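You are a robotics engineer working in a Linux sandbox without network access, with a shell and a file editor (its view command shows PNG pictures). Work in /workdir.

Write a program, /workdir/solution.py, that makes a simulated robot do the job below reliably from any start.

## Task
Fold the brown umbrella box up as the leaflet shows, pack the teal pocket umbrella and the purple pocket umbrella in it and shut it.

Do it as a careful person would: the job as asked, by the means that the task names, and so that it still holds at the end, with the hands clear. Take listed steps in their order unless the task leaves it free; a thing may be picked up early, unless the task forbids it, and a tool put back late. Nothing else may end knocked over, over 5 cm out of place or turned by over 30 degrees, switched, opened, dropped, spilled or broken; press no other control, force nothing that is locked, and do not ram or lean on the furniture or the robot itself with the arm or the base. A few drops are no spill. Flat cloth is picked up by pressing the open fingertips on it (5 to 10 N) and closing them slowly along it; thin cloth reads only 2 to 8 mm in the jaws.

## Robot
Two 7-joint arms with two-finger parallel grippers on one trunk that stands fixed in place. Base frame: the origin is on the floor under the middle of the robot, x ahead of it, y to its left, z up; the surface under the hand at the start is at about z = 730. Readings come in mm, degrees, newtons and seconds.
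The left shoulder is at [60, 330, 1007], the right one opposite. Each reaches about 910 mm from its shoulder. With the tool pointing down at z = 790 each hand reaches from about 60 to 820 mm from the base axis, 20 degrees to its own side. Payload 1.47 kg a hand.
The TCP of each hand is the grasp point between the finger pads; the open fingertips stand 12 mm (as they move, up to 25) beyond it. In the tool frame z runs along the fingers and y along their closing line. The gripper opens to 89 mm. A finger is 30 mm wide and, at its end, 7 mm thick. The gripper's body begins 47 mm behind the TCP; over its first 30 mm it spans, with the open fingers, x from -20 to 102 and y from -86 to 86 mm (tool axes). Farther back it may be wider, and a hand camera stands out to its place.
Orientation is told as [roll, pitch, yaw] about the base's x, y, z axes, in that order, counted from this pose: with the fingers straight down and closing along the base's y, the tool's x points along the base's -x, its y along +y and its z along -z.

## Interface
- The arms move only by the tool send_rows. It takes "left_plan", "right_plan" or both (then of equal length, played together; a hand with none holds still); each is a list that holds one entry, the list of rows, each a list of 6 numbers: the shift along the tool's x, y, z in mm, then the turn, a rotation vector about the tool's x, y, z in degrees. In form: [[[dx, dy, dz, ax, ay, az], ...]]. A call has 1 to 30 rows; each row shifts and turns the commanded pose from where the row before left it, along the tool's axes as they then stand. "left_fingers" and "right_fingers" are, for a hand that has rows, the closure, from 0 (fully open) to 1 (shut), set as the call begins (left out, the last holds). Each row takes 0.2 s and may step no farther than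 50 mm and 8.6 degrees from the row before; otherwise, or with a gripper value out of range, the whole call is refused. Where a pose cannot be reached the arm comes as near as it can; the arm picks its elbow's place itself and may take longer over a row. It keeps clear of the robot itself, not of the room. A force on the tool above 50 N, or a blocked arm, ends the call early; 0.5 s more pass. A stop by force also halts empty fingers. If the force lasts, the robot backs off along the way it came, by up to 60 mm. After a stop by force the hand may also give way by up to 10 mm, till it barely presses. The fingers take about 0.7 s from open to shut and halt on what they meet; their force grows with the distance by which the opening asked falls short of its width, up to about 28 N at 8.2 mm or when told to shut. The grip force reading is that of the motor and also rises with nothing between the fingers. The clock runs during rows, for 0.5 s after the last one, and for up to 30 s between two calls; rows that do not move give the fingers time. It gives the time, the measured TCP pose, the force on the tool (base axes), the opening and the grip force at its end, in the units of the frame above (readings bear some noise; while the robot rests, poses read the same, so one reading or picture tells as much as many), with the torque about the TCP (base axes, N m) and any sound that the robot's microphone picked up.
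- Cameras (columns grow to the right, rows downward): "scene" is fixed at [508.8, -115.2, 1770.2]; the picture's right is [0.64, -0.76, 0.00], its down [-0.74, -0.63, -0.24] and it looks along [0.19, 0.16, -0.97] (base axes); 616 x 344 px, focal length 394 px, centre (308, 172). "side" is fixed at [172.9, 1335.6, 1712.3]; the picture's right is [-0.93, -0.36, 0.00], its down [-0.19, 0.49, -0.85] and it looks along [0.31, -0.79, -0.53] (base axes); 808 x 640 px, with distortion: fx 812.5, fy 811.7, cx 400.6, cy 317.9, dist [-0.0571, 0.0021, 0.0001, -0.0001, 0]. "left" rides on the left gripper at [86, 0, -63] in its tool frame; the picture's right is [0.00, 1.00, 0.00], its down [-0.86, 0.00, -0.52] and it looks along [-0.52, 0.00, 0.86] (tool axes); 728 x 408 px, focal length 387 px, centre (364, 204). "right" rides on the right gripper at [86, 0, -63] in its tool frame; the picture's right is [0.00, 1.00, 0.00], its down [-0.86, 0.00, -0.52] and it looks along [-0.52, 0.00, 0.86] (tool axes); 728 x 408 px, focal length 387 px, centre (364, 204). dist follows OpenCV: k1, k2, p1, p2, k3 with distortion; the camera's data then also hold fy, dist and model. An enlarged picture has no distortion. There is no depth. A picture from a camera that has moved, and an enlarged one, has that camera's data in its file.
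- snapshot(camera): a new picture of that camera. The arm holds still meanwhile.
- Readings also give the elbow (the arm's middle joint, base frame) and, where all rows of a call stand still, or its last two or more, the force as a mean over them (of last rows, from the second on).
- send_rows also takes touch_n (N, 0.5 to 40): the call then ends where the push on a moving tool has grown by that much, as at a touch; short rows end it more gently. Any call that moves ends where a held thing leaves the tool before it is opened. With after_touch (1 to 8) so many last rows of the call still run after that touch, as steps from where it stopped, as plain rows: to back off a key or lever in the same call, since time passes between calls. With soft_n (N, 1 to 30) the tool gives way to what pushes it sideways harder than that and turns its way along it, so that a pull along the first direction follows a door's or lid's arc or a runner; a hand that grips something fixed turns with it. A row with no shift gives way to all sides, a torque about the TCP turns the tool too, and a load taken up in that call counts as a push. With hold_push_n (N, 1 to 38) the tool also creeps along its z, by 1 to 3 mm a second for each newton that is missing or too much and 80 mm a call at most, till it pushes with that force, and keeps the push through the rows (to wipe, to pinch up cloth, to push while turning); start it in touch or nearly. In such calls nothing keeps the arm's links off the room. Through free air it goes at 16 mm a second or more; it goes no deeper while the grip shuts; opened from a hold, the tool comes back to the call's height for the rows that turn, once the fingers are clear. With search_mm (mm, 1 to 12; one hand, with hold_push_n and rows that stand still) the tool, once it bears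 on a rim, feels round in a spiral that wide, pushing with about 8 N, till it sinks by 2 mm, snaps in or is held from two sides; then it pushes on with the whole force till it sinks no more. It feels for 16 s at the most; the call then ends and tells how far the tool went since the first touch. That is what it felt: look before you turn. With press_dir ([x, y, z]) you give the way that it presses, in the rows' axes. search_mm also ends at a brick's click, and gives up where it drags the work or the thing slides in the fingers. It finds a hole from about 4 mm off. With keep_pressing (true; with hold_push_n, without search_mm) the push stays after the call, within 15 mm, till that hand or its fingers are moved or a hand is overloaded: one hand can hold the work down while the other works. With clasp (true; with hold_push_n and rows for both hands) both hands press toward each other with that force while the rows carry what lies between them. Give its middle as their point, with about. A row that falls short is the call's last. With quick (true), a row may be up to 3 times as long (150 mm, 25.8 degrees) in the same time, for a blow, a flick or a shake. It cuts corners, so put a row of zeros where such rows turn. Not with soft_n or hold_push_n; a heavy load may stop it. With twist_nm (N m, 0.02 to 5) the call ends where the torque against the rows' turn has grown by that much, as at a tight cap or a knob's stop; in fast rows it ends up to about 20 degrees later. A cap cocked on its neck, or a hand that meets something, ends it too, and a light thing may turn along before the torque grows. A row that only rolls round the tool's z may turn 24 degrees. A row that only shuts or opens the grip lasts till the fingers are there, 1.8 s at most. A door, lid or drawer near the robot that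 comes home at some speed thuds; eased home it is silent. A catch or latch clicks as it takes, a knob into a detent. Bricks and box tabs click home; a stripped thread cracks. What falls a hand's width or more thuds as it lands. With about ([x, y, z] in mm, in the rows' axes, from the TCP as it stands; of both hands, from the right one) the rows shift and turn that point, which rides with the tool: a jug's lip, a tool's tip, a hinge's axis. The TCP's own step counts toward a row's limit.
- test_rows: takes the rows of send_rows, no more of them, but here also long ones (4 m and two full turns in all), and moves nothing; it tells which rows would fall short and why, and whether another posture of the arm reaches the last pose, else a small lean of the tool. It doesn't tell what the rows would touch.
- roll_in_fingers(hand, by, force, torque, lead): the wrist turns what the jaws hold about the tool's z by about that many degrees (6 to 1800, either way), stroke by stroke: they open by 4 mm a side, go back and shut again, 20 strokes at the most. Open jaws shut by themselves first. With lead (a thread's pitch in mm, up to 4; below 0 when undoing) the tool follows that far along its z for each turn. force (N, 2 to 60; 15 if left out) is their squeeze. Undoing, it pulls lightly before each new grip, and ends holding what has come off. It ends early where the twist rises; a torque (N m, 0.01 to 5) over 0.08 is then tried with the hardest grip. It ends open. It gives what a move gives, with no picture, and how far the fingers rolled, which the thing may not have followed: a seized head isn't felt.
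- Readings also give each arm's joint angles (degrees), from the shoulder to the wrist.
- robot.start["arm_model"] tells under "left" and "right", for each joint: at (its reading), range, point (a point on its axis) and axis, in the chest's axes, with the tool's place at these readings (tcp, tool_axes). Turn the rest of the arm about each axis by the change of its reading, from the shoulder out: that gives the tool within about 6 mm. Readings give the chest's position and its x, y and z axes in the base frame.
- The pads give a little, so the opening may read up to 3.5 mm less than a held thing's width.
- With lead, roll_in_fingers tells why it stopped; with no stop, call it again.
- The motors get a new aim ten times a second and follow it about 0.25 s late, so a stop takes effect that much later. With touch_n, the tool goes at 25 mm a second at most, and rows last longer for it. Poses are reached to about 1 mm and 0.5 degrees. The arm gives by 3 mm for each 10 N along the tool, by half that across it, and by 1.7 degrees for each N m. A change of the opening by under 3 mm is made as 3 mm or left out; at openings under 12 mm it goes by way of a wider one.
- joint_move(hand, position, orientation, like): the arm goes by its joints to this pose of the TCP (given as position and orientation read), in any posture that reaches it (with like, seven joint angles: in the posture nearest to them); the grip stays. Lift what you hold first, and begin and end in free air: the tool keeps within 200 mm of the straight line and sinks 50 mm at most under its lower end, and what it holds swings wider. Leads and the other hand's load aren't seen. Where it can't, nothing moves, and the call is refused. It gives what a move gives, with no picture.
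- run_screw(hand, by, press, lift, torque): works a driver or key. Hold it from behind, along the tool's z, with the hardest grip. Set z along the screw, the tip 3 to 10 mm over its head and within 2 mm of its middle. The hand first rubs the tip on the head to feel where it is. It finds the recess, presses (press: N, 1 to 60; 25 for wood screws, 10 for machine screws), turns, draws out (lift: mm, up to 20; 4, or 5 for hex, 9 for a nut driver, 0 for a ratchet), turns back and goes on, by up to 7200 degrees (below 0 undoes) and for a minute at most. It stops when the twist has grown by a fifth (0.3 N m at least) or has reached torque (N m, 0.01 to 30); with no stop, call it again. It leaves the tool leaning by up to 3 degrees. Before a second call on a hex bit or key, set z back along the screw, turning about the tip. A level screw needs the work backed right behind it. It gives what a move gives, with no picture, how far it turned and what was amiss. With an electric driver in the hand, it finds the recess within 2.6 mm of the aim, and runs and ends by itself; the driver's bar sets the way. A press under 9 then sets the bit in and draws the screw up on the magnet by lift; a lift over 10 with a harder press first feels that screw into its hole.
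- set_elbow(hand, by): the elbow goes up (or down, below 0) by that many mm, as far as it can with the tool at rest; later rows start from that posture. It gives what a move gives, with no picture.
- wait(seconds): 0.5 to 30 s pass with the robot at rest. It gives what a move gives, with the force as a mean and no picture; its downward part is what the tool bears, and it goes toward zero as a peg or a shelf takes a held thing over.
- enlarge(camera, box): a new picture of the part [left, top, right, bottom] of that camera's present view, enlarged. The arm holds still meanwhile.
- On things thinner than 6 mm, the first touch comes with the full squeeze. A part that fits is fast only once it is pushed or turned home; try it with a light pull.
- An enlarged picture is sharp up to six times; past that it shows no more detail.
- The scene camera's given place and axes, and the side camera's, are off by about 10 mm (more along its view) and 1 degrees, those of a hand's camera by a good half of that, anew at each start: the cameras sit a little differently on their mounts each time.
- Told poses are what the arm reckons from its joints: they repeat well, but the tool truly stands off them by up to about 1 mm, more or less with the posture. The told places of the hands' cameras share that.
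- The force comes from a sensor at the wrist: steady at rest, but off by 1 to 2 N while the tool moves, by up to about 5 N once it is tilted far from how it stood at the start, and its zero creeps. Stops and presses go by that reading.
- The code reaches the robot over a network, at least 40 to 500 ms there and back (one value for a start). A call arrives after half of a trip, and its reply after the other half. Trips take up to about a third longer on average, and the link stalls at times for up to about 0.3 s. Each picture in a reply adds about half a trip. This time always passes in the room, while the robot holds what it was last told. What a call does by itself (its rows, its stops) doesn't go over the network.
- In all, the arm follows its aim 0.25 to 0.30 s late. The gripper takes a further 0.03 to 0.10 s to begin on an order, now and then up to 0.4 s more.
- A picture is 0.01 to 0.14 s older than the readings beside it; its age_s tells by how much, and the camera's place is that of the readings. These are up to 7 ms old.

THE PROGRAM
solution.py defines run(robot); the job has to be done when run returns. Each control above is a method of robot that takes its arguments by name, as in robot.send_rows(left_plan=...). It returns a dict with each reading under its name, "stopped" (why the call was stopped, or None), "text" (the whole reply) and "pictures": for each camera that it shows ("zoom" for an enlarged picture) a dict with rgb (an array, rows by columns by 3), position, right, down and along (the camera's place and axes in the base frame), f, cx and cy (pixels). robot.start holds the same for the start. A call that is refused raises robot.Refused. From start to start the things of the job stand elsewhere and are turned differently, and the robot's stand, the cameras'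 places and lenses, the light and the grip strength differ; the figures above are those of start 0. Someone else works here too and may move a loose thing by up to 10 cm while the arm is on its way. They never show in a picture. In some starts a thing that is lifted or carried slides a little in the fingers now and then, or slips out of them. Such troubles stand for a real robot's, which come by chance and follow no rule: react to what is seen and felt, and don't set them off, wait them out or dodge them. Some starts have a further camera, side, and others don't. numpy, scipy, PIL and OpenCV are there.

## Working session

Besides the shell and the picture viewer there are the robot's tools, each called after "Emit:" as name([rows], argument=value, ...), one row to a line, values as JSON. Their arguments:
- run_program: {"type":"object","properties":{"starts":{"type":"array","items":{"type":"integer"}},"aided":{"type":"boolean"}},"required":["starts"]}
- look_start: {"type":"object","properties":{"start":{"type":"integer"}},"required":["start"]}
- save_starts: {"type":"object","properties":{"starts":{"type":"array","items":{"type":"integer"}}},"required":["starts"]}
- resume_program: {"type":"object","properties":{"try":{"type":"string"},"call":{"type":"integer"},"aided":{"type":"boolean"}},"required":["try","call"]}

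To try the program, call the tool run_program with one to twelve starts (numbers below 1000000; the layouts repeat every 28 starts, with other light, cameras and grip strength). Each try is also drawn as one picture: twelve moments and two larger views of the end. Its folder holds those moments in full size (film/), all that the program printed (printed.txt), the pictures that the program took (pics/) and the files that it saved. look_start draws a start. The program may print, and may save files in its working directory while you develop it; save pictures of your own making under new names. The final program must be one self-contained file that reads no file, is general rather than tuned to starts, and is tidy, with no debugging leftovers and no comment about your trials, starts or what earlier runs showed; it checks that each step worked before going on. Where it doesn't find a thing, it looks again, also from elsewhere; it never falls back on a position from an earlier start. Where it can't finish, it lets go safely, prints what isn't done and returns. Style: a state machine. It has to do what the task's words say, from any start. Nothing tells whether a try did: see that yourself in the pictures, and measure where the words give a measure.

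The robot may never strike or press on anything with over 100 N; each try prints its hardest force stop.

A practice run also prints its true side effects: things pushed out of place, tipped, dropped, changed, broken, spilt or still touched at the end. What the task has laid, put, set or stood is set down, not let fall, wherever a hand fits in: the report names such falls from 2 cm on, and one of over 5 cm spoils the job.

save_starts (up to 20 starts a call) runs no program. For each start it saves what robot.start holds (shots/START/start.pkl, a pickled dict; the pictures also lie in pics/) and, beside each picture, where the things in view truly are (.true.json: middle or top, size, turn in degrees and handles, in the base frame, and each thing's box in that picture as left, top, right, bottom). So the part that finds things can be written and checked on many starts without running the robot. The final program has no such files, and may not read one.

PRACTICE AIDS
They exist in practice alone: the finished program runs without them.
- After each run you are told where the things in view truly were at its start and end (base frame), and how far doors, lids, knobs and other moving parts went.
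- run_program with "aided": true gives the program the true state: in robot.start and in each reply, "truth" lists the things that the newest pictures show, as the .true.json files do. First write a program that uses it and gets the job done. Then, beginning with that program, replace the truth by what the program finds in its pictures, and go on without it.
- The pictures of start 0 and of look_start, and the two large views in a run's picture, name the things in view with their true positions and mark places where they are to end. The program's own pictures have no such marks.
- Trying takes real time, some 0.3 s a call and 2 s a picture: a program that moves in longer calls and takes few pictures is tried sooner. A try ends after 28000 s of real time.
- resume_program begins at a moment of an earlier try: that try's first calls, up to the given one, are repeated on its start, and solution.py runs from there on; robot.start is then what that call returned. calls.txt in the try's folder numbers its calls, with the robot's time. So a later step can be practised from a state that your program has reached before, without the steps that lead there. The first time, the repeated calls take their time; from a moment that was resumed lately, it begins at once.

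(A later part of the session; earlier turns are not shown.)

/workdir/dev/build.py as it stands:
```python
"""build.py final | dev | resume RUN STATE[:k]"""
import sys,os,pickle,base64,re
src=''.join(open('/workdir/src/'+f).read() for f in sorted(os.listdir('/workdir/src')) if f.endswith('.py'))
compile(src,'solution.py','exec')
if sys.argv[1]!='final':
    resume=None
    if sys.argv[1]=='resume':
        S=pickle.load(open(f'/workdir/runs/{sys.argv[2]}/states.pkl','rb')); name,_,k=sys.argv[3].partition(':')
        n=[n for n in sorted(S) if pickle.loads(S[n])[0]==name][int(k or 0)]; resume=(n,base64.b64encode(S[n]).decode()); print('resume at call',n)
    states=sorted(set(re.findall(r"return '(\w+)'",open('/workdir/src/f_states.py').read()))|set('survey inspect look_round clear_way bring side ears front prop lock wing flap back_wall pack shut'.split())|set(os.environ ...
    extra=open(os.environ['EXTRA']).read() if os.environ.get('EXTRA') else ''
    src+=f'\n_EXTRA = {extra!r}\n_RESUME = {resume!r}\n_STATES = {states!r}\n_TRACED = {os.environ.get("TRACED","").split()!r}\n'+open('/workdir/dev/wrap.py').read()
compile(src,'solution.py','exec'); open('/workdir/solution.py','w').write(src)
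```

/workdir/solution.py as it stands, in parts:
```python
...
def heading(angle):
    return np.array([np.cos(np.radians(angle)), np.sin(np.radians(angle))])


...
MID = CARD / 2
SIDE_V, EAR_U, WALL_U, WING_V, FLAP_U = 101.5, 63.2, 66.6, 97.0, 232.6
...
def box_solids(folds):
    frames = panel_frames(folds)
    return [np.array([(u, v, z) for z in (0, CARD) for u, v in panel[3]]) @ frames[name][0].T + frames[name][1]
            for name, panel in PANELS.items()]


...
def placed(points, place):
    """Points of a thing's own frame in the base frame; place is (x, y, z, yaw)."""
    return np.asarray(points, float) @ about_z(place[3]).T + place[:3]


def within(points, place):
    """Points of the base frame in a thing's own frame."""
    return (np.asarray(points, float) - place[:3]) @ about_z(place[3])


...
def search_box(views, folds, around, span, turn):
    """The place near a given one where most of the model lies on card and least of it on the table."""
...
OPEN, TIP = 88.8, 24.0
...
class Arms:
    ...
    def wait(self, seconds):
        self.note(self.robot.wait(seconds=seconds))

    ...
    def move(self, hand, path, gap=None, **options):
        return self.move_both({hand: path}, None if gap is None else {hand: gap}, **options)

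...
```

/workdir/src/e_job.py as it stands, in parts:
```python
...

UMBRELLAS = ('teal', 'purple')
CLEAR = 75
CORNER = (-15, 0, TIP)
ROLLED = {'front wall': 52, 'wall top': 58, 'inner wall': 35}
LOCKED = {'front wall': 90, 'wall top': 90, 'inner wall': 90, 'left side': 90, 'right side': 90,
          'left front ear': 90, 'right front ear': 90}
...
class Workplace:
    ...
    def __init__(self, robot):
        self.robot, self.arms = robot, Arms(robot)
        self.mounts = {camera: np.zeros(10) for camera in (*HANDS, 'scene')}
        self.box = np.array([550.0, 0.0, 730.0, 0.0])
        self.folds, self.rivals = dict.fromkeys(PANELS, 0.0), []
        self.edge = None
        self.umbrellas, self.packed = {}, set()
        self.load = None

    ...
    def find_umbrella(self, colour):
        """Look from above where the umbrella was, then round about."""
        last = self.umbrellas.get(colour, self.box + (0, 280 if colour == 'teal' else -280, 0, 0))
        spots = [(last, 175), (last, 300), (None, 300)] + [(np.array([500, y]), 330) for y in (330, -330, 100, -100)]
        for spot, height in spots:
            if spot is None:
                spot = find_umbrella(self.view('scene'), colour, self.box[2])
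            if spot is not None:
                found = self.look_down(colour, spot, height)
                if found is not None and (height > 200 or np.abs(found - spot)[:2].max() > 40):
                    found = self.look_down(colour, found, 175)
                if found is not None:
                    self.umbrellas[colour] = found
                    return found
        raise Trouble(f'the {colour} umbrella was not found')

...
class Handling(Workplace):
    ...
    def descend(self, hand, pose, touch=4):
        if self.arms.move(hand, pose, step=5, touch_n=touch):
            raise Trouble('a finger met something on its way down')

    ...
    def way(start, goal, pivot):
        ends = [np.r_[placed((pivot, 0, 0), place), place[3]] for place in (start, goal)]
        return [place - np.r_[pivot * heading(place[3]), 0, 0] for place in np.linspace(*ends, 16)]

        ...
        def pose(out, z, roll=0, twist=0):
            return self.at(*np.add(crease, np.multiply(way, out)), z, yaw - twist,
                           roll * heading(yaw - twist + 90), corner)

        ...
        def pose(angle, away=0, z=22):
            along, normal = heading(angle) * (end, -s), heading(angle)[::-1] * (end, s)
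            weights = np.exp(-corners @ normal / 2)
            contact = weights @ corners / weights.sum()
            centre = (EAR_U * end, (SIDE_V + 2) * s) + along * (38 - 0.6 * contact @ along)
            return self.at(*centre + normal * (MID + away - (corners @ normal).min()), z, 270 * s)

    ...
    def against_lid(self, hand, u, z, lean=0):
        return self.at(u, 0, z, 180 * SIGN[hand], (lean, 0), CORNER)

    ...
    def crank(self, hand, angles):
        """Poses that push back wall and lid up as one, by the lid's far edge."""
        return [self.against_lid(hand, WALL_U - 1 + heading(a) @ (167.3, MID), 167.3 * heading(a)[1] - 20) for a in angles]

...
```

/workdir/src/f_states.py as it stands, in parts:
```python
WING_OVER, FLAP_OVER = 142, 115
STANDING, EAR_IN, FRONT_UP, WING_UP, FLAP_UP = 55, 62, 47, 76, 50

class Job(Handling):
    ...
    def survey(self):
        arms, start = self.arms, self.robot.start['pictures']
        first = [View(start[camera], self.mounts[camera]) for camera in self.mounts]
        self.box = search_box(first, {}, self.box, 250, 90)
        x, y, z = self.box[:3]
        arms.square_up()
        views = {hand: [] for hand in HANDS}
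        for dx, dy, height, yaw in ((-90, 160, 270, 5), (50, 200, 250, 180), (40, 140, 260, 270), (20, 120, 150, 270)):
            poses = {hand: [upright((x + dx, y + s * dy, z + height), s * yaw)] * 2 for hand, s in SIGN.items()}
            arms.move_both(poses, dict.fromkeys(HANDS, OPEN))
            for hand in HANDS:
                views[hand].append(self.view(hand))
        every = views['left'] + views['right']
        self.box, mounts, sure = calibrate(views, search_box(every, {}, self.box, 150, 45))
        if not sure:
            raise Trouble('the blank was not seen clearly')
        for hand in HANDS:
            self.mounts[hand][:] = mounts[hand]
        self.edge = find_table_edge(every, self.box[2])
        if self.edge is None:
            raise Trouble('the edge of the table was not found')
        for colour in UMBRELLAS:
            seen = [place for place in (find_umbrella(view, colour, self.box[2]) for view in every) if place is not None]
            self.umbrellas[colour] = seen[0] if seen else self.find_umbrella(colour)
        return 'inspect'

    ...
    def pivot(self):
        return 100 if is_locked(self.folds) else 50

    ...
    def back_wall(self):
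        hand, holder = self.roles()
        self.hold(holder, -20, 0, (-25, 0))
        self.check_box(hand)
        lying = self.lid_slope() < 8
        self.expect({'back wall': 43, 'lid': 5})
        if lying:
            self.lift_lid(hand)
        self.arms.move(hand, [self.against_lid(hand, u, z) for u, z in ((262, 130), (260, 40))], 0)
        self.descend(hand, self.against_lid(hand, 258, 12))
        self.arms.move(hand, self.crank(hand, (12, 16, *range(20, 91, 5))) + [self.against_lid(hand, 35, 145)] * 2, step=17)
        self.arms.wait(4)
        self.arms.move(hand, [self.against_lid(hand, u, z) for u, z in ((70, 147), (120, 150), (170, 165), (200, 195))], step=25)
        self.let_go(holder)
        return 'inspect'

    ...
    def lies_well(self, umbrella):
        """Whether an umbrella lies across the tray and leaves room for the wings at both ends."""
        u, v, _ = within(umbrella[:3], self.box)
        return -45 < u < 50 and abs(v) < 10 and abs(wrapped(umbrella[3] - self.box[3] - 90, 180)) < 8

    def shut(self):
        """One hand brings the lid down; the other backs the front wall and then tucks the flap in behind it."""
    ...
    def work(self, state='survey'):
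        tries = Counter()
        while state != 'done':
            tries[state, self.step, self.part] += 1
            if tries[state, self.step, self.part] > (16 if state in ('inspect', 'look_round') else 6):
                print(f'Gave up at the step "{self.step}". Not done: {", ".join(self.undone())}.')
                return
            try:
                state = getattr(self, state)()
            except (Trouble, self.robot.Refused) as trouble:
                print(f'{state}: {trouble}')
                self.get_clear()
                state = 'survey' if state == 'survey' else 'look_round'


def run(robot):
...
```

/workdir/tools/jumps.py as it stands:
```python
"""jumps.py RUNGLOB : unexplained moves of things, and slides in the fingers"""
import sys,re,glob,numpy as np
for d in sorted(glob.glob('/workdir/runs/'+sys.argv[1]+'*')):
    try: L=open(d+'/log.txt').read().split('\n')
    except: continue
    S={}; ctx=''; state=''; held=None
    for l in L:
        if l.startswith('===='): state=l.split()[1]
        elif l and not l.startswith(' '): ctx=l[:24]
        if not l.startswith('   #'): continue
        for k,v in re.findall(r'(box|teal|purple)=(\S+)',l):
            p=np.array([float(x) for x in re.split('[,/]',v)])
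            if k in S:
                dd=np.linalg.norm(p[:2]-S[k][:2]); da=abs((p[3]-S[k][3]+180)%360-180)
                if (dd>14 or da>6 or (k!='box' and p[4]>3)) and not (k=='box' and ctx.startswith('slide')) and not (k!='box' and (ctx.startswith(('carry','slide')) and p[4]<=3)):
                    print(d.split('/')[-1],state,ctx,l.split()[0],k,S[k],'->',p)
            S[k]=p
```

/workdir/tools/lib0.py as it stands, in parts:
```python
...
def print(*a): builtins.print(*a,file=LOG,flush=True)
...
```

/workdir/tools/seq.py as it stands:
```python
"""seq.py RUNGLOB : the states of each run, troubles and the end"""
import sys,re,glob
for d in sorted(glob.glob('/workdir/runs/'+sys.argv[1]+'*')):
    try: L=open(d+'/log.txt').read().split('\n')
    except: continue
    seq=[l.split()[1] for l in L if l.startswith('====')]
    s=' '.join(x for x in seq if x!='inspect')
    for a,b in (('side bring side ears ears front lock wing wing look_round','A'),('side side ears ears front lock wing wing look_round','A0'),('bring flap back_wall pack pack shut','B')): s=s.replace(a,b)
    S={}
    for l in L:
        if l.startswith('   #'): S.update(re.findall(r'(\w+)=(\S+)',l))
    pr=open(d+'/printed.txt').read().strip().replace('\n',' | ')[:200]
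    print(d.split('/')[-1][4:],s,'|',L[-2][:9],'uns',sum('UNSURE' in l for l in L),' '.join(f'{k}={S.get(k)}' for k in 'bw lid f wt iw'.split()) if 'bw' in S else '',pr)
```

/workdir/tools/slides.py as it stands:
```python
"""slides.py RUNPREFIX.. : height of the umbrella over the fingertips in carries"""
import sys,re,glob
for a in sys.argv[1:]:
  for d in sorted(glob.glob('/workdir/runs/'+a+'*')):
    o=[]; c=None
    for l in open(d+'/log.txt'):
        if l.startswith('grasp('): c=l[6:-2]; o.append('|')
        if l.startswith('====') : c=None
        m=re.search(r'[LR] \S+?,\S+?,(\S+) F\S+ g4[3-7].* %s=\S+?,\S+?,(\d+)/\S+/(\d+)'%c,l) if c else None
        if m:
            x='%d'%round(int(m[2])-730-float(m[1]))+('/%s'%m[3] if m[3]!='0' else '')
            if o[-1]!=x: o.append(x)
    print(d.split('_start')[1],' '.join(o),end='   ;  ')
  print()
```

```bash
cd /workdir; python3 tools/seq.py 046_ | cut -c1-230; python3 tools/jumps.py 046_ 2>&1 | tail -8; python3 tools/slides.py 046_ 2>&1 | tail -14 | cut -c1-200; sed -n '/==== shut/,$p' runs/046_start2111/log.txt | grep -v "pic \|^find_box\|^let_go" | cut -c1-200 | head -24;  sed -n '/==== shut/,$p' runs/046_start2105/log.txt | grep -v "pic \|^find_box\|^let_go" | cut -c1-200 | head -9
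```

```text
start2100 survey A bring flap back_wall pack look_round pack look_round shut | END t647 uns 0 bw=87 lid=93 f=86 wt=84 iw=95 
start2101 survey A bring flap back_wall pack look_round pack look_round shut | END t623 uns 0 bw=87 lid=93 f=86 wt=85 iw=94 
start2102 survey A bring flap back_wall pack look_round pack look_round shut | END t629 uns 0 bw=87 lid=93 f=86 wt=85 iw=94 
start2103 survey A clear_way bring flap back_wall pack look_round pack look_round shut | END t667 uns 0 bw=87 lid=93 f=87 wt=84 iw=95 
start2104 survey A bring flap back_wall pack look_round pack look_round shut | END t628 uns 0 bw=87 lid=94 f=86 wt=86 iw=93 
start2105 survey A bring flap back_wall pack look_round pack look_round shut | END t611 uns 0 bw=87 lid=93 f=86 wt=85 iw=94 
start2106 survey A bring flap back_wall pack look_round pack look_round shut | END t712 uns 0 bw=87 lid=93 f=86 wt=86 iw=94 
start2107 survey A bring flap back_wall pack look_round pack look_round shut | END t614 uns 0 bw=88 lid=92 f=87 wt=87 iw=92 
start2108 survey A bring flap back_wall pack look_round pack look_round shut | END t624 uns 0 bw=87 lid=94 f=85 wt=86 iw=93 
start2109 survey A bring flap back_wall pack look_round pack look_round shut | END t607 uns 0 bw=87 lid=94 f=86 wt=86 iw=93 
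start2110 survey A bring flap back_wall pack look_round pack look_round shut | END t701 uns 0 bw=87 lid=94 f=86 wt=86 iw=93 
start2111 survey A bring flap back_wall pack look_round pack look_round shut look_round shut | END t633 uns 2 bw=87 lid=93 f=86 wt=86 iw=93 shut: the wings did not go in
2100 | 4 5 4 | 3 4 3 4   ;  2101 | 5 | 4   ;  2102 | 4 5 | 4   ;  2103 | 5 4 | 5 6 5 | 5 4 5 4   ;  2104 | 5 4 5 4 5 | 3 4 3 4   ;  2105 | 4 -1 | 4 3   ;  2106 | 4 5 4 5 | 4 5 4   ;  2107 | 4 5 4 | 4 
==== shut call 298 t556 cpu14 None
lower_lid(right left 44)
   #299 t559 L -99.7,0.6,54.3 F-0.3,0.2,-0.6 g0 R 240.1,0.2,70.3 F-0.4,0.8,0.1 g0 
   #300 t561 L -91.6,0.3,27.5 F-0.3,0.3,-0.5 g0 
   #301 t562 L -79.4,0.6,27.7 F-1.9,0.2,-0.2 g0 box=472,5,731/-90/0 teal=471,27,747/0/0 purple=471,-32,747/0/0
   #302 t574 R 12.3,1.0,114.1 F0.5,0.8,0.8 g0 STOP touch bw=91 lwg=84 lid=44 rs=89 rwg=83 box=473,6,731/-89/0 teal=472,28,747/1/0 purple=473,-32,747/1/0
TROUBLE in lower_lid the wings did not go in
   #303 t575 L -128.5,-0.2,45.4 F-0.2,0.1,-0.9 g0 lbe=91 rbe=91 rwg=82
get_clear()
   #304 t576 L -129.6,-0.1,94.8 F-0.3,0.0,-0.9 g0 
   #305 t577 R 12.6,-1.0,143.0 F0.1,0.3,-0.1 g0 bw=90 lbe=90 lid=35 rbe=90
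==== look_round call 305 t577 cpu14 None
==== inspect call 305 t577 cpu14 J 32,4,-15,136,42,39,74 | 68,16,-32,111,10,55,120
   #306 t580 L -99.9,0.3,177.4 F-0.4,-0.2,-0.4 g89 R 214.0,0.5,207.0 F-0.5,0.4,-0.1 g89 bw=48 lid=21
   fit 472.9,6.7,730.1,-89.4 err -0.7,-0.1/-0.4 UNSURE sd 0.3,0.2,0.2 ag 0.62,0.00 bw=86(+38) lid=89(+68) f=67(+2) lbe=88(-1) lwg=84(-0) rbe=92(+3) rwg=85(+3)
   fit 472.8,6.8,730.1,-89.4 err -0.8,-0.1/-0.4 sure sd 0.3,0.2,0.2 ag 1.00,1.00 bw=48(+0) lid=21(+0) f=67(+2) lbe=89(-1) lwg=85(+2) rbe=92(+3) rwg=85(+3)
==== shut call 308 t580 cpu15 None
lower_lid(right left 69)
   #309 t583 L -98.6,-0.2,53.5 F-0.5,0.4,-0.7 g0 R 239.6,1.0,70.3 F-0.4,0.7,-0.4 g0 
   #310 t584 L -89.6,-0.3,27.8 F-0.4,0.3,-0.6 g0 
   #311 t586 L -77.4,-0.1,28.0 F-1.4,0.2,-0.6 g0 bw=47 lid=20 box=473,3,731/-89/0 teal=472,24,747/1/0 purple=473,-35,747/1/0
   #312 t599 R -6.9,0.8,81.7 F-0.9,0.3,1.9 g0 bw=91 lwg=87 lid=67 rwg=87 box=473,2,731/-89/0
tuck_flap(right left)
   #313 t602 L -72.5,-0.2,60.9 F-2.7,1.5,-0.5 g0 bw=90 f=88 lid=68 purple=473,-36,747/1/0
==== shut call 298 t558 cpu14 None
lower_lid(right left 51)
   #299 t560 L -99.2,0.1,53.6 F0.1,-0.5,0.3 g0 R 240.7,0.0,70.1 F0.4,0.1,-0.6 g0 
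   #300 t562 L -90.9,0.2,27.5 F0.1,-0.2,0.5 g0 
   #301 t564 L -79.3,0.2,27.5 F-1.6,-0.5,0.5 g0 box=469,68,731/-90/0 teal=469,89,747/0/0 purple=467,29,747/0/0
   #302 t577 R -5.7,-0.4,81.5 F0.0,-0.2,0.8 g0 bw=91 lwg=87 lid=68 rwg=87 box=469,67,731/-90/0
tuck_flap(right left)
   #303 t580 L -73.4,1.0,60.7 F-1.7,-0.2,1.5 g0 bw=90 f=85
   #304 t582 L -66.9,0.2,58.2 F-2.4,0.2,1.0 g0 bw=86 f=94 lid=72
```

```bash
cd /workdir; python3 - <<'E'
p='src/e_job.py'; s=open(p).read()
s=s.replace('''        last = self.umbrellas.get(colour, self.box + (0, 280 if colour == 'teal' else -280, 0, 0))
        spots = [(last, 175), (last, 300), (None, 300)] + [(np.array([500, y]), 330) for y in (330, -330, 100, -100)]
''','''        spots = [(self.umbrellas[colour], height) for height in (175, 300) if colour in self.umbrellas]
        spots += [(None, 300)] + [(np.array([500, y]), 330) for y in (330, -330, 100, -100)]
''')
s=s.replace('''        """Look from above where the umbrella was, then round about."""''','''        """Look from above where the umbrella was, then where the scene camera has it, then all over the table."""''')
s=s.replace('''        self.box = np.array([550.0, 0.0, 730.0, 0.0])
''','''        self.box = WORK_AREA
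''')
s=s.replace('''UMBRELLAS = ('teal', 'purple')
CLEAR = 75
CORNER = (-15, 0, TIP)
''','''UMBRELLAS = ('teal', 'purple')
WORK_AREA = np.array([550.0, 0.0, 730.0, 0.0])  # the middle of the first search: both hands reach the table here
CLEAR = 75  # a fingertip at this height passes over the walls
CORNER = (-15, 0, TIP)  # the fingertips' corner away from the camera, in the tool's frame
''')
open(p,'w').write(s)
p='src/f_states.py'; s=open(p).read()
s=s.replace('''WING_OVER, FLAP_OVER = 142, 115
STANDING''','''# A crease springs back to about 0.6 of the angle it was held at, so panels are folded over.
WING_OVER, FLAP_OVER = 145, 115
# The least angles at which panels count as folded.
STANDING''')
s=s.replace("search_box(first, {}, self.box, 250, 90)","search_box(first, {}, WORK_AREA, 250, 90)")
s=s.replace('''                state = 'survey' if state == 'survey' else 'look_round'
''','''                state = 'survey' if state == 'survey' else 'look_round'
        print('The box is folded, packed and shut.')
''')
open(p,'w').write(s)
E
grep -n "self.box\[[^]]*\] *[-+]\?=\|self.box *[-+]=" src/*.py; python3 dev/build.py final; python3 -m pyflakes solution.py 2>&1 | head; awk 'length>125' solution.py | wc -l; awk 'length>120' solution.py; wc -l solution.py
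```

```text
python3.13: No module named pyflakes
4
            slope = np.array([((d[first] * (1 - share) + d[second] * share) * normals).sum(axis=1) for d in shifts]).T / 0.01
            arms.move(hand, [pose(-57, 9.5, 14, 0), pose(-60, 9.5, 10, -2)] + [pose(-60, 9.5, 10, 0)] * 5, step=2, turn=1.5)
        return [self.against_lid(hand, WALL_U - 1 + heading(a) @ (167.3, MID), 167.3 * heading(a)[1] - 20) for a in angles]
            seen = [place for place in (find_umbrella(view, colour, self.box[2]) for view in every) if place is not None]
        return max((np.array([x - y * np.tan(np.radians(yaw)), y, self.box[2], yaw]) for y in range(-110, 111, 2)), key=merit)
            self.zones += [placed(np.vstack(box_solids(self.folds)), place) for place in self.way(self.box, self.goal, self.pivot())]
            lying = {colour: within(place[:3], self.box)[0] for colour, place in self.umbrellas.items() if self.lies_well(place)}
        self.arms.move(hand, self.crank(hand, (12, 16, *range(20, 91, 5))) + [self.against_lid(hand, 35, 145)] * 2, step=17)
        self.arms.move(hand, [self.against_lid(hand, u, z) for u, z in ((70, 147), (120, 150), (170, 165), (200, 195))], step=25)
1369 solution.py
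```

```bash
cd /workdir; python3 - <<'E'
def sub(p,*pairs):
    s=open(p).read()
    for a,b in pairs:
        assert s.count(a)==1,(p,a)
        s=s.replace(a,b)
    open(p,'w').write(s)
sub('src/c_vision.py',('''            slope = np.array([((d[first] * (1 - share) + d[second] * share) * normals).sum(axis=1) for d in shifts]).T / 0.01
''','''            moves = np.array([shift[first] * (1 - share) + shift[second] * share for shift in shifts])
            slope = (moves * normals).sum(axis=2).T / 0.01
'''))
sub('src/e_job.py',('''            arms.move(hand, [pose(-57, 9.5, 14, 0), pose(-60, 9.5, 10, -2)] + [pose(-60, 9.5, 10, 0)] * 5, step=2, turn=1.5)
''','''            squeeze = [pose(-57, 9.5, 14), pose(-60, 9.5, 10, -2)] + [pose(-60, 9.5, 10)] * 5
            arms.move(hand, squeeze, step=2, turn=1.5)
'''),('''        return [self.against_lid(hand, WALL_U - 1 + heading(a) @ (167.3, MID), 167.3 * heading(a)[1] - 20) for a in angles]
''','''        return [self.against_lid(hand, WALL_U - 1 + heading(a) @ (167.3, MID), 167.3 * heading(a)[1] - 20)
                for a in angles]

    def raise_back(self, hand):
        """Crease the back wall by swinging the lid up and a little over."""
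        arms = self.arms
        arms.move(hand, [self.against_lid(hand, u, z) for u, z in ((262, 130), (260, 40))], 0)
        self.descend(hand, self.against_lid(hand, 258, 12))
        arms.move(hand, self.crank(hand, (12, 16, *range(20, 91, 5))) + [self.against_lid(hand, 35, 145)] * 2, step=17)
        arms.wait(4)
        away = (70, 147), (120, 150), (170, 165), (200, 195)
        arms.move(hand, [self.against_lid(hand, u, z) for u, z in away], step=25)
'''))
sub('src/f_states.py',('''            seen = [place for place in (find_umbrella(view, colour, self.box[2]) for view in every) if place is not None]
''','''            places = [find_umbrella(view, colour, self.box[2]) for view in every]
            seen = [place for place in places if place is not None]
'''),('''        return max((np.array([x - y * np.tan(np.radians(yaw)), y, self.box[2], yaw]) for y in range(-110, 111, 2)), key=merit)
''','''        places = [np.array([x - y * np.tan(np.radians(yaw)), y, self.box[2], yaw]) for y in range(-110, 111, 2)]
        return max(places, key=merit)
'''),('''            self.zones += [placed(np.vstack(box_solids(self.folds)), place) for place in self.way(self.box, self.goal, self.pivot())]
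''','''            corners = np.vstack(box_solids(self.folds))
            self.zones += [placed(corners, place) for place in self.way(self.box, self.goal, self.pivot())]
'''),('''            lying = {colour: within(place[:3], self.box)[0] for colour, place in self.umbrellas.items() if self.lies_well(place)}
''','''            lying = {colour: within(place[:3], self.box)[0]
                     for colour, place in self.umbrellas.items() if self.lies_well(place)}
'''),('''        self.arms.move(hand, [self.against_lid(hand, u, z) for u, z in ((262, 130), (260, 40))], 0)
        self.descend(hand, self.against_lid(hand, 258, 12))
        self.arms.move(hand, self.crank(hand, (12, 16, *range(20, 91, 5))) + [self.against_lid(hand, 35, 145)] * 2, step=17)
        self.arms.wait(4)
        self.arms.move(hand, [self.against_lid(hand, u, z) for u, z in ((70, 147), (120, 150), (170, 165), (200, 195))], step=25)
''','''        self.raise_back(hand)
'''))
E
python3 dev/build.py final; awk 'length>120' solution.py; python3 - <<'E'
import ast,re
s=open('/workdir/solution.py').read(); t=ast.parse(s)
names=[n.name for n in ast.walk(t) if isinstance(n,(ast.FunctionDef,ast.ClassDef))]
for n in t.body:
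    if isinstance(n,ast.Assign): names+=[x.id for x in ast.walk(n.targets[0]) if isinstance(x,ast.Name)]
    if isinstance(n,(ast.Import,ast.ImportFrom)): names+=[a.asname or a.name for a in n.names]
print([n for n in names if len(re.findall(r'\b'+n+r'\b',s))<2])
for f in ast.walk(t):
    if isinstance(f,ast.FunctionDef):
        st={x.id for x in ast.walk(f) if isinstance(x,ast.Name) and isinstance(x.ctx,ast.Store)}|{a.arg for a in f.args.args}
        ld={x.id for x in ast.walk(f) if isinstance(x,ast.Name) and isinstance(x.ctx,ast.Load)}
        if st-ld-{'_','self'}: print(f.name,st-ld)
E
head -20 tools/refit.py; tail -5 solution.py
```

```text
['run', 'WALL_HEIGHT']
"""refit.py RUN... : refit logged inspect pictures and umbrella looks with the present vision code"""
exec(open('/workdir/tools/vt.py').read())
from multiprocessing import Pool
def one(run):
    P=pics(run); E=[];A=[];un=0;U=[];miss=0;D={}
    for a,b in zip(P,P[1:]):
        if a['stack']==['find_box'] and b['stack']==['find_box'] and a['camera']=='left':
            T=b['truth']; folds={k:(T[k.replace('lid ','')]['now'] if abs(T.get(k.replace('lid ',''),{}).get('now',x)-x)>25 else x) if x else 0 for k,x in a['folds'].items()}
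            place=tplace(b); place[3]=a['box'][3]+wrapped(place[3]-a['box'][3]); V=[vw(a),vw(b)]
            info=[]; ft=fit
            def f2(*x): r=ft(*x); info.append(r[2].min()); return r
            globals()['fit']=f2
            p,f,sure=fit_box(V,place+(3,-3,0,1),folds,loose(folds)); globals()['fit']=ft
            E.append(np.abs(p-place)[[0,1,3]]); A.append(info[0]); un+=not sure
    for a in P:
        if 'find_umbrella' in a['stack']:
            for k in UMBRELLAS:
                if k in a['truth']:
                    t=tplace(a,k); v=vw(a)
                    if v.inside(v.pixels(placed([(-88,0,20),(88,0,20)],t)),3).all() and np.linalg.norm(v.position[:2]-t[:2])<150:
        print('The box is folded, packed and shut.')


def run(robot):
    Job(robot).work()
```

```bash
cd /workdir; sed -i '/^WALL_HEIGHT = 45.5$/d' src/b_model.py; python3 tools/refit.py 046_start2100 046_start2106 046_start2110 2>&1 | tail -4 | cut -c1-200; python3 dev/build.py final; cp solution.py /tmp/final_v1.py; cp -r src /tmp/src_v4; md5sum solution.py
```

```text
start2100 box mean [0.52 0.87 0.3 ] max [1.17 1.42 0.63] ag 0.99/0.95 unsure 0/18 | umb max [2.71 0.84] miss 0/10
start2106 box mean [0.43 0.48 0.36] max [1.15 1.   0.5 ] ag 1.00/1.00 unsure 0/18 | umb max [1.86 0.72] miss 0/10
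start2110 box mean [0.34 0.39 0.36] max [0.74 0.85 0.75] ag 1.00/0.96 unsure 0/18 | umb max [1.83 0.49] miss 0/10
a81b2f3740e8b909fa43ddb9060e0cfc  solution.py
```

Emit:
run_program(starts=[3000,3001,3002,3003,3004,3005,3006,3007,3008,3009,3010,3011])

```text
start 3000: the program ran to its end; ended at 680 s after 316 calls; force stops 0; side effects: none; picture: runs/047_start3000/film.png
truly, at the start (base frame, mm): brown umbrella box middle [538.0, -46.0, 731.0], turned -114.0 degrees; teal pocket umbrella middle [576.0, 233.0, 744.0], turned -92.0 degrees; brown umbrella box inside top [540.0, -47.0, 733.0], turned -114.0 degrees; purple pocket umbrella middle [554.0, -288.0, 744.0], turned -88.0 degrees; brown umbrella box left front ear middle [505.0, 103.0, 731.0], turned to -0.0 degrees (shut 90.0, open 0.0); brown umbrella box left side middle [588.0, 66.0, 731.0], turned to 0.0 degrees (shut 90.0, open 0.0); brown umbrella box inner wall middle [412.0, 9.0, 731.0], turned to 0.0 degrees (shut 90.0, open 0.0); brown umbrella box wall top middle [435.0, -1.0, 731.0], turned to -0.0 degrees (shut 90.0, open 0.0); brown umbrella box front wall middle [457.0, -11.0, 731.0], turned to -0.0 degrees (shut 90.0, open 0.0); brown umbrella box right front ear middle [406.0, -122.0, 731.0], turned to -0.0 degrees (shut 90.0, open 0.0); brown umbrella box right side middle [488.0, -159.0, 731.0], turned to 0.0 degrees (shut 90.0, open 0.0); brown umbrella box left back ear middle [668.0, 31.0, 731.0], turned to 0.0 degrees (shut 90.0, open 0.0); brown umbrella box right back ear middle [569.0, -194.0, 731.0], turned to 0.0 degrees (shut 90.0, open 0.0); brown umbrella box back wall middle [619.0, -82.0, 731.0], turned to -0.0 degrees (shut 90.0, open 0.0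); brown umbrella box right lid wing middle [652.0, -220.0, 731.0], turned to 0.0 degrees (shut 90.0, open 0.0); brown umbrella box left lid wing middle [743.0, -13.0, 731.0], turned to 0.0 degrees (shut 90.0, open 0.0)
truly, at the end (base frame, mm): brown umbrella box middle [467.0, 101.0, 731.0], turned -180.0 degrees; teal pocket umbrella middle [466.0, 122.0, 747.0], turned -90.0 degrees; brown umbrella box inside top [467.0, 99.0, 733.0], turned -180.0 degrees; purple pocket umbrella middle [467.0, 63.0, 747.0], turned -90.0 degrees; brown umbrella box wall top middle [467.0, 164.0, 775.0], turned to 86.6 degrees (shut 90.0, open 0.0); brown umbrella box lid flap middle [467.0, 156.0, 757.0], turned to 86.2 degrees (shut 90.0, open 0.0); brown umbrella box front wall middle [467.0, 167.0, 753.0], turned to 89.3 degrees (shut 90.0, open 0.0); brown umbrella box inner wall middle [467.0, 160.0, 754.0], turned to 92.5 degrees (shut 90.0, open 0.0); brown umbrella box lid middle [467.0, 93.0, 774.0], turned to 93.2 degrees (shut 90.0, open 0.0); brown umbrella box right front ear middle [392.0, 164.0, 753.0], turned to 89.5 degrees (shut 90.0, open 0.0); brown umbrella box left front ear middle [542.0, 164.0, 753.0], turned to 89.5 degrees (shut 90.0, open 0.0); brown umbrella box right lid wing middle [370.0, 96.0, 758.0], turned to 87.3 degrees (shut 90.0, open 0.0); brown umbrella box left lid wing middle [565.0, 97.0, 758.0], turned to 87.3 degrees (shut 90.0, open 0.0); brown umbrella box right side middle [366.0, 100.0, 753.0], turned to 89.2 degrees (shut 90.0, open 0.0); brown umbrella box left side middle [569.0, 101.0, 753.0], turned to 89.1 degrees (shut 90.0, open 0.0); brown umbrella box back wall middle [468.0, 33.0, 753.0], turned to 87.0 degrees (shut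 90.0, open 0.0)
truly, parts that move: brown umbrella box left front ear turns from 90 (shut) to 0 (open) degrees: -0 at the start, -19.7 to 132.9 on the way, 89.5 at the end; brown umbrella box left side turns from 90 (shut) to 0 (open) degrees: 0 at the start, 0 to 143 on the way, 89.1 at the end; brown umbrella box inner wall turns from 90 (shut) to 0 (open) degrees: 0 at the start, 0 to 109 on the way, 92.5 at the end; brown umbrella box wall top turns from 90 (shut) to 0 (open) degrees: -0 at the start, -0 to 97.6 on the way, 86.6 at the end; brown umbrella box front wall turns from 90 (shut) to 0 (open) degrees: -0 at the start, -0 to 90.6 on the way, 89.3 at the end; brown umbrella box right front ear turns from 90 (shut) to 0 (open) degrees: -0 at the start, -14.3 to 134.5 on the way, 89.5 at the end; brown umbrella box right side turns from 90 (shut) to 0 (open) degrees: 0 at the start, 0 to 141.2 on the way, 89.2 at the end; brown umbrella box left back ear turns from 90 (shut) to 0 (open) degrees: 0 at the start, -19.6 to 156.3 on the way, 84.2 at the end
The box is folded, packed and shut.

start 3001: the program ran to its end; ended at 670 s after 315 calls; force stops 0; side effects: none; picture: runs/047_start3001/film.png
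truly, at the start (base frame, mm): brown umbrella box middle [566.0, -5.0, 731.0], turned -75.0 degrees; teal pocket umbrella middle [543.0, 222.0, 744.0], turned -74.0 degrees; brown umbrella box inside top [568.0, -4.0, 733.0], turned -75.0 degrees; purple pocket umbrella middle [564.0, -322.0, 744.0], turned -102.0 degrees; brown umbrella box right front ear middle [510.0, -147.0, 731.0], turned to -0.0 degrees (shut 90.0, open 0.0); brown umbrella box right side middle [598.0, -124.0, 731.0], turned to 0.0 degrees (shut 90.0, open 0.0); brown umbrella box wall top middle [457.0, -34.0, 731.0], turned to -0.0 degrees (shut 90.0, open 0.0); brown umbrella box inner wall middle [433.0, -40.0, 731.0], turned to 0.0 degrees (shut 90.0, open 0.0); brown umbrella box front wall middle [481.0, -28.0, 731.0], turned to -0.0 degrees (shut 90.0, open 0.0); brown umbrella box left front ear middle [447.0, 91.0, 731.0], turned to -0.0 degrees (shut 90.0, open 0.0); brown umbrella box left side middle [535.0, 114.0, 731.0], turned to 0.0 degrees (shut 90.0, open 0.0); brown umbrella box right back ear middle [682.0, -101.0, 731.0], turned to 0.0 degrees (shut 90.0, open 0.0); brown umbrella box left back ear middle [619.0, 136.0, 731.0], turned to 0.0 degrees (shut 90.0, open 0.0); brown umbrella box back wall middle [652.0, 18.0, 731.0], turned to -0.0 degrees (shut 90.0, open 0.0); brown umbrella box right lid wing middle [763.0, -70.0, 731.0], turned to 0.0 degrees (shut 90.0, open 0.0); brown umbrella box left lid wing middle [705.0, 149.0, 731.0], turned to 0.0 degrees (shut 90.0, open 0.0)
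truly, at the end (base frame, mm): brown umbrella box middle [469.0, 72.0, 731.0], turned 179.0 degrees; teal pocket umbrella middle [470.0, 94.0, 747.0], turned -91.0 degrees; brown umbrella box inside top [469.0, 70.0, 733.0], turned 179.0 degrees; purple pocket umbrella middle [467.0, 34.0, 747.0], turned -91.0 degrees; brown umbrella box wall top middle [470.0, 136.0, 775.0], turned to 85.9 degrees (shut 90.0, open 0.0); brown umbrella box front wall middle [470.0, 139.0, 753.0], turned to 89.3 degrees (shut 90.0, open 0.0); brown umbrella box lid flap middle [470.0, 127.0, 755.0], turned to 85.7 degrees (shut 90.0, open 0.0); brown umbrella box inner wall middle [470.0, 132.0, 754.0], turned to 93.1 degrees (shut 90.0, open 0.0); brown umbrella box lid middle [469.0, 65.0, 774.0], turned to 93.8 degrees (shut 90.0, open 0.0); brown umbrella box left front ear middle [545.0, 134.0, 753.0], turned to 89.5 degrees (shut 90.0, open 0.0); brown umbrella box right front ear middle [396.0, 137.0, 753.0], turned to 89.5 degrees (shut 90.0, open 0.0); brown umbrella box left lid wing middle [567.0, 66.0, 758.0], turned to 87.4 degrees (shut 90.0, open 0.0); brown umbrella box right lid wing middle [371.0, 69.0, 758.0], turned to 87.4 degrees (shut 90.0, open 0.0); brown umbrella box left side middle [571.0, 71.0, 753.0], turned to 89.3 degrees (shut 90.0, open 0.0); brown umbrella box right side middle [367.0, 73.0, 753.0], turned to 89.3 degrees (shut 90.0, open 0.0); brown umbrella box back wall middle [468.0, 4.0, 753.0], turned to 87.1 degrees (shut 90.0, open 0.0)
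truly, parts that move: brown umbrella box right front ear turns from 90 (shut) to 0 (open) degrees: -0 at the start, -15 to 133.4 on the way, 89.5 at the end; brown umbrella box right side turns from 90 (shut) to 0 (open) degrees: 0 at the start, 0 to 141.5 on the way, 89.3 at the end; brown umbrella box wall top turns from 90 (shut) to 0 (open) degrees: -0 at the start, -0 to 98.1 on the way, 85.9 at the end; brown umbrella box inner wall turns from 90 (shut) to 0 (open) degrees: 0 at the start, 0 to 108.9 on the way, 93.1 at the end; brown umbrella box front wall turns from 90 (shut) to 0 (open) degrees: -0 at the start, -0 to 90.7 on the way, 89.3 at the end; brown umbrella box left front ear turns from 90 (shut) to 0 (open) degrees: -0 at the start, -16.6 to 135.7 on the way, 89.5 at the end; brown umbrella box left side turns from 90 (shut) to 0 (open) degrees: 0 at the start, 0 to 141.9 on the way, 89.3 at the end; brown umbrella box right back ear turns from 90 (shut) to 0 (open) degrees: 0 at the start, -14.9 to 156.7 on the way, 84.9 at the end
The box is folded, packed and shut.

start 3002: the program ran to its end; ended at 644 s after 316 calls; force stops 0; side effects: none; picture: runs/047_start3002/film.png
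truly, at the start (base frame, mm): brown umbrella box middle [475.0, 56.0, 731.0], turned -90.0 degrees; teal pocket umbrella middle [526.0, 321.0, 744.0], turned -71.0 degrees; brown umbrella box inside top [476.0, 56.0, 733.0], turned -90.0 degrees; purple pocket umbrella middle [518.0, -217.0, 744.0], turned -91.0 degrees; brown umbrella box right side middle [474.0, -67.0, 731.0], turned to 0.0 degrees (shut 90.0, open 0.0); brown umbrella box right front ear middle [384.0, -66.0, 731.0], turned to -0.0 degrees (shut 90.0, open 0.0); brown umbrella box left front ear middle [385.0, 180.0, 731.0], turned to -0.0 degrees (shut 90.0, open 0.0); brown umbrella box right back ear middle [561.0, -67.0, 731.0], turned to 0.0 degrees (shut 90.0, open 0.0); brown umbrella box left side middle [475.0, 179.0, 731.0], turned to 0.0 degrees (shut 90.0, open 0.0); brown umbrella box front wall middle [386.0, 57.0, 731.0], turned to -0.0 degrees (shut 90.0, open 0.0); brown umbrella box wall top middle [361.0, 57.0, 731.0], turned to -0.0 degrees (shut 90.0, open 0.0); brown umbrella box left back ear middle [563.0, 179.0, 731.0], turned to 0.0 degrees (shut 90.0, open 0.0); brown umbrella box inner wall middle [337.0, 57.0, 731.0], turned to 0.0 degrees (shut 90.0, open 0.0); brown umbrella box right lid wing middle [648.0, -58.0, 731.0], turned to 0.0 degrees (shut 90.0, open 0.0); brown umbrella box back wall middle [563.0, 56.0, 731.0], turned to -0.0 degrees (shut 90.0, open 0.0); brown umbrella box lid middle [646.0, 55.0, 731.0], turned to -0.0 degrees (shut 90.0, open 0.0)
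truly, at the end (base frame, mm): brown umbrella box middle [420.0, -85.0, 731.0], turned 0.0 degrees; teal pocket umbrella middle [420.0, -48.0, 747.0], turned -90.0 degrees; brown umbrella box inside top [420.0, -83.0, 733.0], turned 0.0 degrees; purple pocket umbrella middle [420.0, -107.0, 747.0], turned -90.0 degrees; brown umbrella box wall top middle [420.0, -149.0, 775.0], turned to 86.6 degrees (shut 90.0, open 0.0); brown umbrella box front wall middle [420.0, -152.0, 753.0], turned to 89.3 degrees (shut 90.0, open 0.0); brown umbrella box lid flap middle [420.0, -140.0, 756.0], turned to 85.8 degrees (shut 90.0, open 0.0); brown umbrella box inner wall middle [420.0, -145.0, 754.0], turned to 92.5 degrees (shut 90.0, open 0.0); brown umbrella box lid middle [420.0, -78.0, 774.0], turned to 93.6 degrees (shut 90.0, open 0.0); brown umbrella box right front ear middle [495.0, -148.0, 753.0], turned to 89.5 degrees (shut 90.0, open 0.0); brown umbrella box left front ear middle [345.0, -149.0, 753.0], turned to 89.5 degrees (shut 90.0, open 0.0); brown umbrella box right lid wing middle [518.0, -80.0, 758.0], turned to 87.4 degrees (shut 90.0, open 0.0); brown umbrella box left lid wing middle [322.0, -81.0, 758.0], turned to 87.4 degrees (shut 90.0, open 0.0); brown umbrella box right side middle [522.0, -85.0, 753.0], turned to 89.2 degrees (shut 90.0, open 0.0); brown umbrella box left side middle [318.0, -85.0, 753.0], turned to 89.2 degrees (shut 90.0, open 0.0); brown umbrella box back wall middle [420.0, -17.0, 753.0], turned to 87.1 degrees (shut 90.0, open 0.0)
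truly, parts that move: brown umbrella box right side turns from 90 (shut) to 0 (open) degrees: 0 at the start, 0 to 143 on the way, 89.2 at the end; brown umbrella box right front ear turns from 90 (shut) to 0 (open) degrees: -0 at the start, -19.4 to 134.5 on the way, 89.5 at the end; brown umbrella box left front ear turns from 90 (shut) to 0 (open) degrees: -0 at the start, -16.7 to 134.6 on the way, 89.5 at the end; brown umbrella box right back ear turns from 90 (shut) to 0 (open) degrees: 0 at the start, -19.4 to 155.2 on the way, 84.6 at the end; brown umbrella box left side turns from 90 (shut) to 0 (open) degrees: 0 at the start, 0 to 141.9 on the way, 89.2 at the end; brown umbrella box front wall turns from 90 (shut) to 0 (open) degrees: -0 at the start, -0 to 90.7 on the way, 89.3 at the end; brown umbrella box wall top turns from 90 (shut) to 0 (open) degrees: -0 at the start, -0 to 97.7 on the way, 86.6 at the end; brown umbrella box left back ear turns from 90 (shut) to 0 (open) degrees: 0 at the start, -16.7 to 153.5 on the way, 84.2 at the end
The box is folded, packed and shut.

start 3003: the program ran to its end; ended at 730 s after 316 calls; force stops 0; side effects: none; picture: runs/047_start3003/film.png
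truly, at the start (base frame, mm): brown umbrella box middle [524.0, 27.0, 731.0], turned -90.0 degrees; teal pocket umbrella middle [567.0, 292.0, 744.0], turned -108.0 degrees; brown umbrella box inside top [525.0, 27.0, 733.0], turned -90.0 degrees; purple pocket umbrella middle [567.0, -252.0, 744.0], turned -113.0 degrees; brown umbrella box right front ear middle [433.0, -95.0, 731.0], turned to -0.0 degrees (shut 90.0, open 0.0); brown umbrella box right side middle [523.0, -96.0, 731.0], turned to 0.0 degrees (shut 90.0, open 0.0); brown umbrella box left front ear middle [434.0, 151.0, 731.0], turned to -0.0 degrees (shut 90.0, open 0.0); brown umbrella box left side middle [524.0, 150.0, 731.0], turned to 0.0 degrees (shut 90.0, open 0.0); brown umbrella box front wall middle [435.0, 28.0, 731.0], turned to -0.0 degrees (shut 90.0, open 0.0); brown umbrella box wall top middle [411.0, 28.0, 731.0], turned to -0.0 degrees (shut 90.0, open 0.0); brown umbrella box inner wall middle [386.0, 28.0, 731.0], turned to 0.0 degrees (shut 90.0, open 0.0); brown umbrella box right back ear middle [611.0, -96.0, 731.0], turned to 0.0 degrees (shut 90.0, open 0.0); brown umbrella box left back ear middle [612.0, 150.0, 731.0], turned to 0.0 degrees (shut 90.0, open 0.0); brown umbrella box back wall middle [612.0, 27.0, 731.0], turned to -0.0 degrees (shut 90.0, open 0.0); brown umbrella box right lid wing middle [697.0, -87.0, 731.0], turned to 0.0 degrees (shut 90.0, open 0.0); brown umbrella box left lid wing middle [698.0, 139.0, 731.0], turned to 0.0 degrees (shut 90.0, open 0.0)
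truly, at the end (base frame, mm): brown umbrella box middle [472.0, -94.0, 731.0], turned 1.0 degrees; teal pocket umbrella middle [471.0, -58.0, 747.0], turned -89.0 degrees; brown umbrella box inside top [472.0, -92.0, 733.0], turned 1.0 degrees; purple pocket umbrella middle [471.0, -113.0, 747.0], turned -88.0 degrees; brown umbrella box wall top middle [473.0, -157.0, 775.0], turned to 85.4 degrees (shut 90.0, open 0.0); brown umbrella box front wall middle [473.0, -161.0, 753.0], turned to 89.3 degrees (shut 90.0, open 0.0); brown umbrella box inner wall middle [473.0, -154.0, 754.0], turned to 93.6 degrees (shut 90.0, open 0.0); brown umbrella box lid flap middle [473.0, -149.0, 754.0], turned to 85.3 degrees (shut 90.0, open 0.0); brown umbrella box lid middle [472.0, -87.0, 773.0], turned to 94.2 degrees (shut 90.0, open 0.0); brown umbrella box right front ear middle [548.0, -156.0, 753.0], turned to 89.5 degrees (shut 90.0, open 0.0); brown umbrella box left front ear middle [399.0, -159.0, 753.0], turned to 89.5 degrees (shut 90.0, open 0.0); brown umbrella box right lid wing middle [569.0, -87.0, 757.0], turned to 87.4 degrees (shut 90.0, open 0.0); brown umbrella box left lid wing middle [374.0, -91.0, 757.0], turned to 87.4 degrees (shut 90.0, open 0.0); brown umbrella box right side middle [573.0, -92.0, 753.0], turned to 89.5 degrees (shut 90.0, open 0.0); brown umbrella box left side middle [370.0, -96.0, 753.0], turned to 89.4 degrees (shut 90.0, open 0.0); brown umbrella box back wall middle [470.0, -26.0, 753.0], turned to 87.1 degrees (shut 90.0, open 0.0)
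truly, parts that move: brown umbrella box right front ear turns from 90 (shut) to 0 (open) degrees: -0 at the start, -14.7 to 135.8 on the way, 89.5 at the end; brown umbrella box right side turns from 90 (shut) to 0 (open) degrees: 0 at the start, 0 to 141.4 on the way, 89.5 at the end; brown umbrella box left front ear turns from 90 (shut) to 0 (open) degrees: -0 at the start, -18.9 to 133.4 on the way, 89.5 at the end; brown umbrella box left side turns from 90 (shut) to 0 (open) degrees: 0 at the start, 0 to 142.7 on the way, 89.4 at the end; brown umbrella box front wall turns from 90 (shut) to 0 (open) degrees: -0 at the start, -0 to 90.6 on the way, 89.3 at the end; brown umbrella box wall top turns from 90 (shut) to 0 (open) degrees: -0 at the start, -0 to 97.6 on the way, 85.4 at the end; brown umbrella box inner wall turns from 90 (shut) to 0 (open) degrees: 0 at the start, 0 to 110 on the way, 93.6 at the end; brown umbrella box right back ear turns from 90 (shut) to 0 (open) degrees: 0 at the start, -14.6 to 152.8 on the way, 85.3 at the end
The box is folded, packed and shut.

start 3004: the program ran to its end; ended at 656 s after 315 calls; force stops 0; side effects: none; picture: runs/047_start3004/film.png
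truly, at the start (base frame, mm): brown umbrella box middle [554.0, 61.0, 731.0], turned -65.0 degrees; teal pocket umbrella middle [539.0, 333.0, 744.0], turned -116.0 degrees; brown umbrella box inside top [556.0, 62.0, 733.0], turned -65.0 degrees; purple pocket umbrella middle [538.0, -188.0, 744.0], turned -91.0 degrees; brown umbrella box inner wall middle [429.0, 3.0, 731.0], turned to 0.0 degrees (shut 90.0, open 0.0); brown umbrella box wall top middle [451.0, 14.0, 731.0], turned to -0.0 degrees (shut 90.0, open 0.0); brown umbrella box left front ear middle [421.0, 135.0, 731.0], turned to -0.0 degrees (shut 90.0, open 0.0); brown umbrella box front wall middle [474.0, 24.0, 731.0], turned to -0.0 degrees (shut 90.0, open 0.0); brown umbrella box right front ear middle [523.0, -89.0, 731.0], turned to -0.0 degrees (shut 90.0, open 0.0); brown umbrella box left side middle [503.0, 173.0, 731.0], turned to 0.0 degrees (shut 90.0, open 0.0); brown umbrella box left back ear middle [583.0, 209.0, 731.0], turned to 0.0 degrees (shut 90.0, open 0.0); brown umbrella box right side middle [606.0, -51.0, 731.0], turned to 0.0 degrees (shut 90.0, open 0.0); brown umbrella box back wall middle [634.0, 98.0, 731.0], turned to -0.0 degrees (shut 90.0, open 0.0); brown umbrella box left lid wing middle [665.0, 236.0, 731.0], turned to 0.0 degrees (shut 90.0, open 0.0); brown umbrella box right back ear middle [685.0, -14.0, 731.0], turned to 0.0 degrees (shut 90.0, open 0.0)
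truly, at the end (base frame, mm): brown umbrella box middle [472.0, -53.0, 731.0], turned 0.0 degrees; teal pocket umbrella middle [472.0, -15.0, 747.0], turned -90.0 degrees; brown umbrella box inside top [472.0, -51.0, 733.0], turned 0.0 degrees; purple pocket umbrella middle [471.0, -74.0, 747.0], turned -90.0 degrees; brown umbrella box wall top middle [473.0, -116.0, 775.0], turned to 86.2 degrees (shut 90.0, open 0.0); brown umbrella box front wall middle [473.0, -119.0, 753.0], turned to 89.3 degrees (shut 90.0, open 0.0); brown umbrella box lid flap middle [473.0, -108.0, 755.0], turned to 85.8 degrees (shut 90.0, open 0.0); brown umbrella box inner wall middle [473.0, -112.0, 754.0], turned to 92.8 degrees (shut 90.0, open 0.0); brown umbrella box lid middle [472.0, -46.0, 774.0], turned to 93.7 degrees (shut 90.0, open 0.0); brown umbrella box left front ear middle [398.0, -116.0, 753.0], turned to 89.5 degrees (shut 90.0, open 0.0); brown umbrella box right front ear middle [547.0, -116.0, 753.0], turned to 89.5 degrees (shut 90.0, open 0.0); brown umbrella box left lid wing middle [375.0, -48.0, 758.0], turned to 87.4 degrees (shut 90.0, open 0.0); brown umbrella box right lid wing middle [570.0, -48.0, 758.0], turned to 87.4 degrees (shut 90.0, open 0.0); brown umbrella box left side middle [371.0, -53.0, 753.0], turned to 89.2 degrees (shut 90.0, open 0.0); brown umbrella box right side middle [574.0, -52.0, 753.0], turned to 89.3 degrees (shut 90.0, open 0.0); brown umbrella box back wall middle [472.0, 15.0, 753.0], turned to 87.1 degrees (shut 90.0, open 0.0)
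truly, parts that move: brown umbrella box inner wall turns from 90 (shut) to 0 (open) degrees: 0 at the start, 0 to 108.9 on the way, 92.8 at the end; brown umbrella box wall top turns from 90 (shut) to 0 (open) degrees: -0 at the start, -0 to 97.4 on the way, 86.2 at the end; brown umbrella box left front ear turns from 90 (shut) to 0 (open) degrees: -0 at the start, -12.7 to 133.1 on the way, 89.5 at the end; brown umbrella box front wall turns from 90 (shut) to 0 (open) degrees: -0 at the start, -0 to 90.6 on the way, 89.3 at the end; brown umbrella box right front ear turns from 90 (shut) to 0 (open) degrees: -0 at the start, -17.2 to 133.7 on the way, 89.5 at the end; brown umbrella box left side turns from 90 (shut) to 0 (open) degrees: 0 at the start, 0 to 140.4 on the way, 89.2 at the end; brown umbrella box left back ear turns from 90 (shut) to 0 (open) degrees: 0 at the start, -12.6 to 154.5 on the way, 84.4 at the end; brown umbrella box right side turns from 90 (shut) to 0 (open) degrees: 0 at the start, 0 to 142.1 on the way, 89.3 at the end
The box is folded, packed and shut.

start 3005: the program ran to its end; ended at 657 s after 330 calls; force stops 0; side effects: none; picture: runs/047_start3005/film.png
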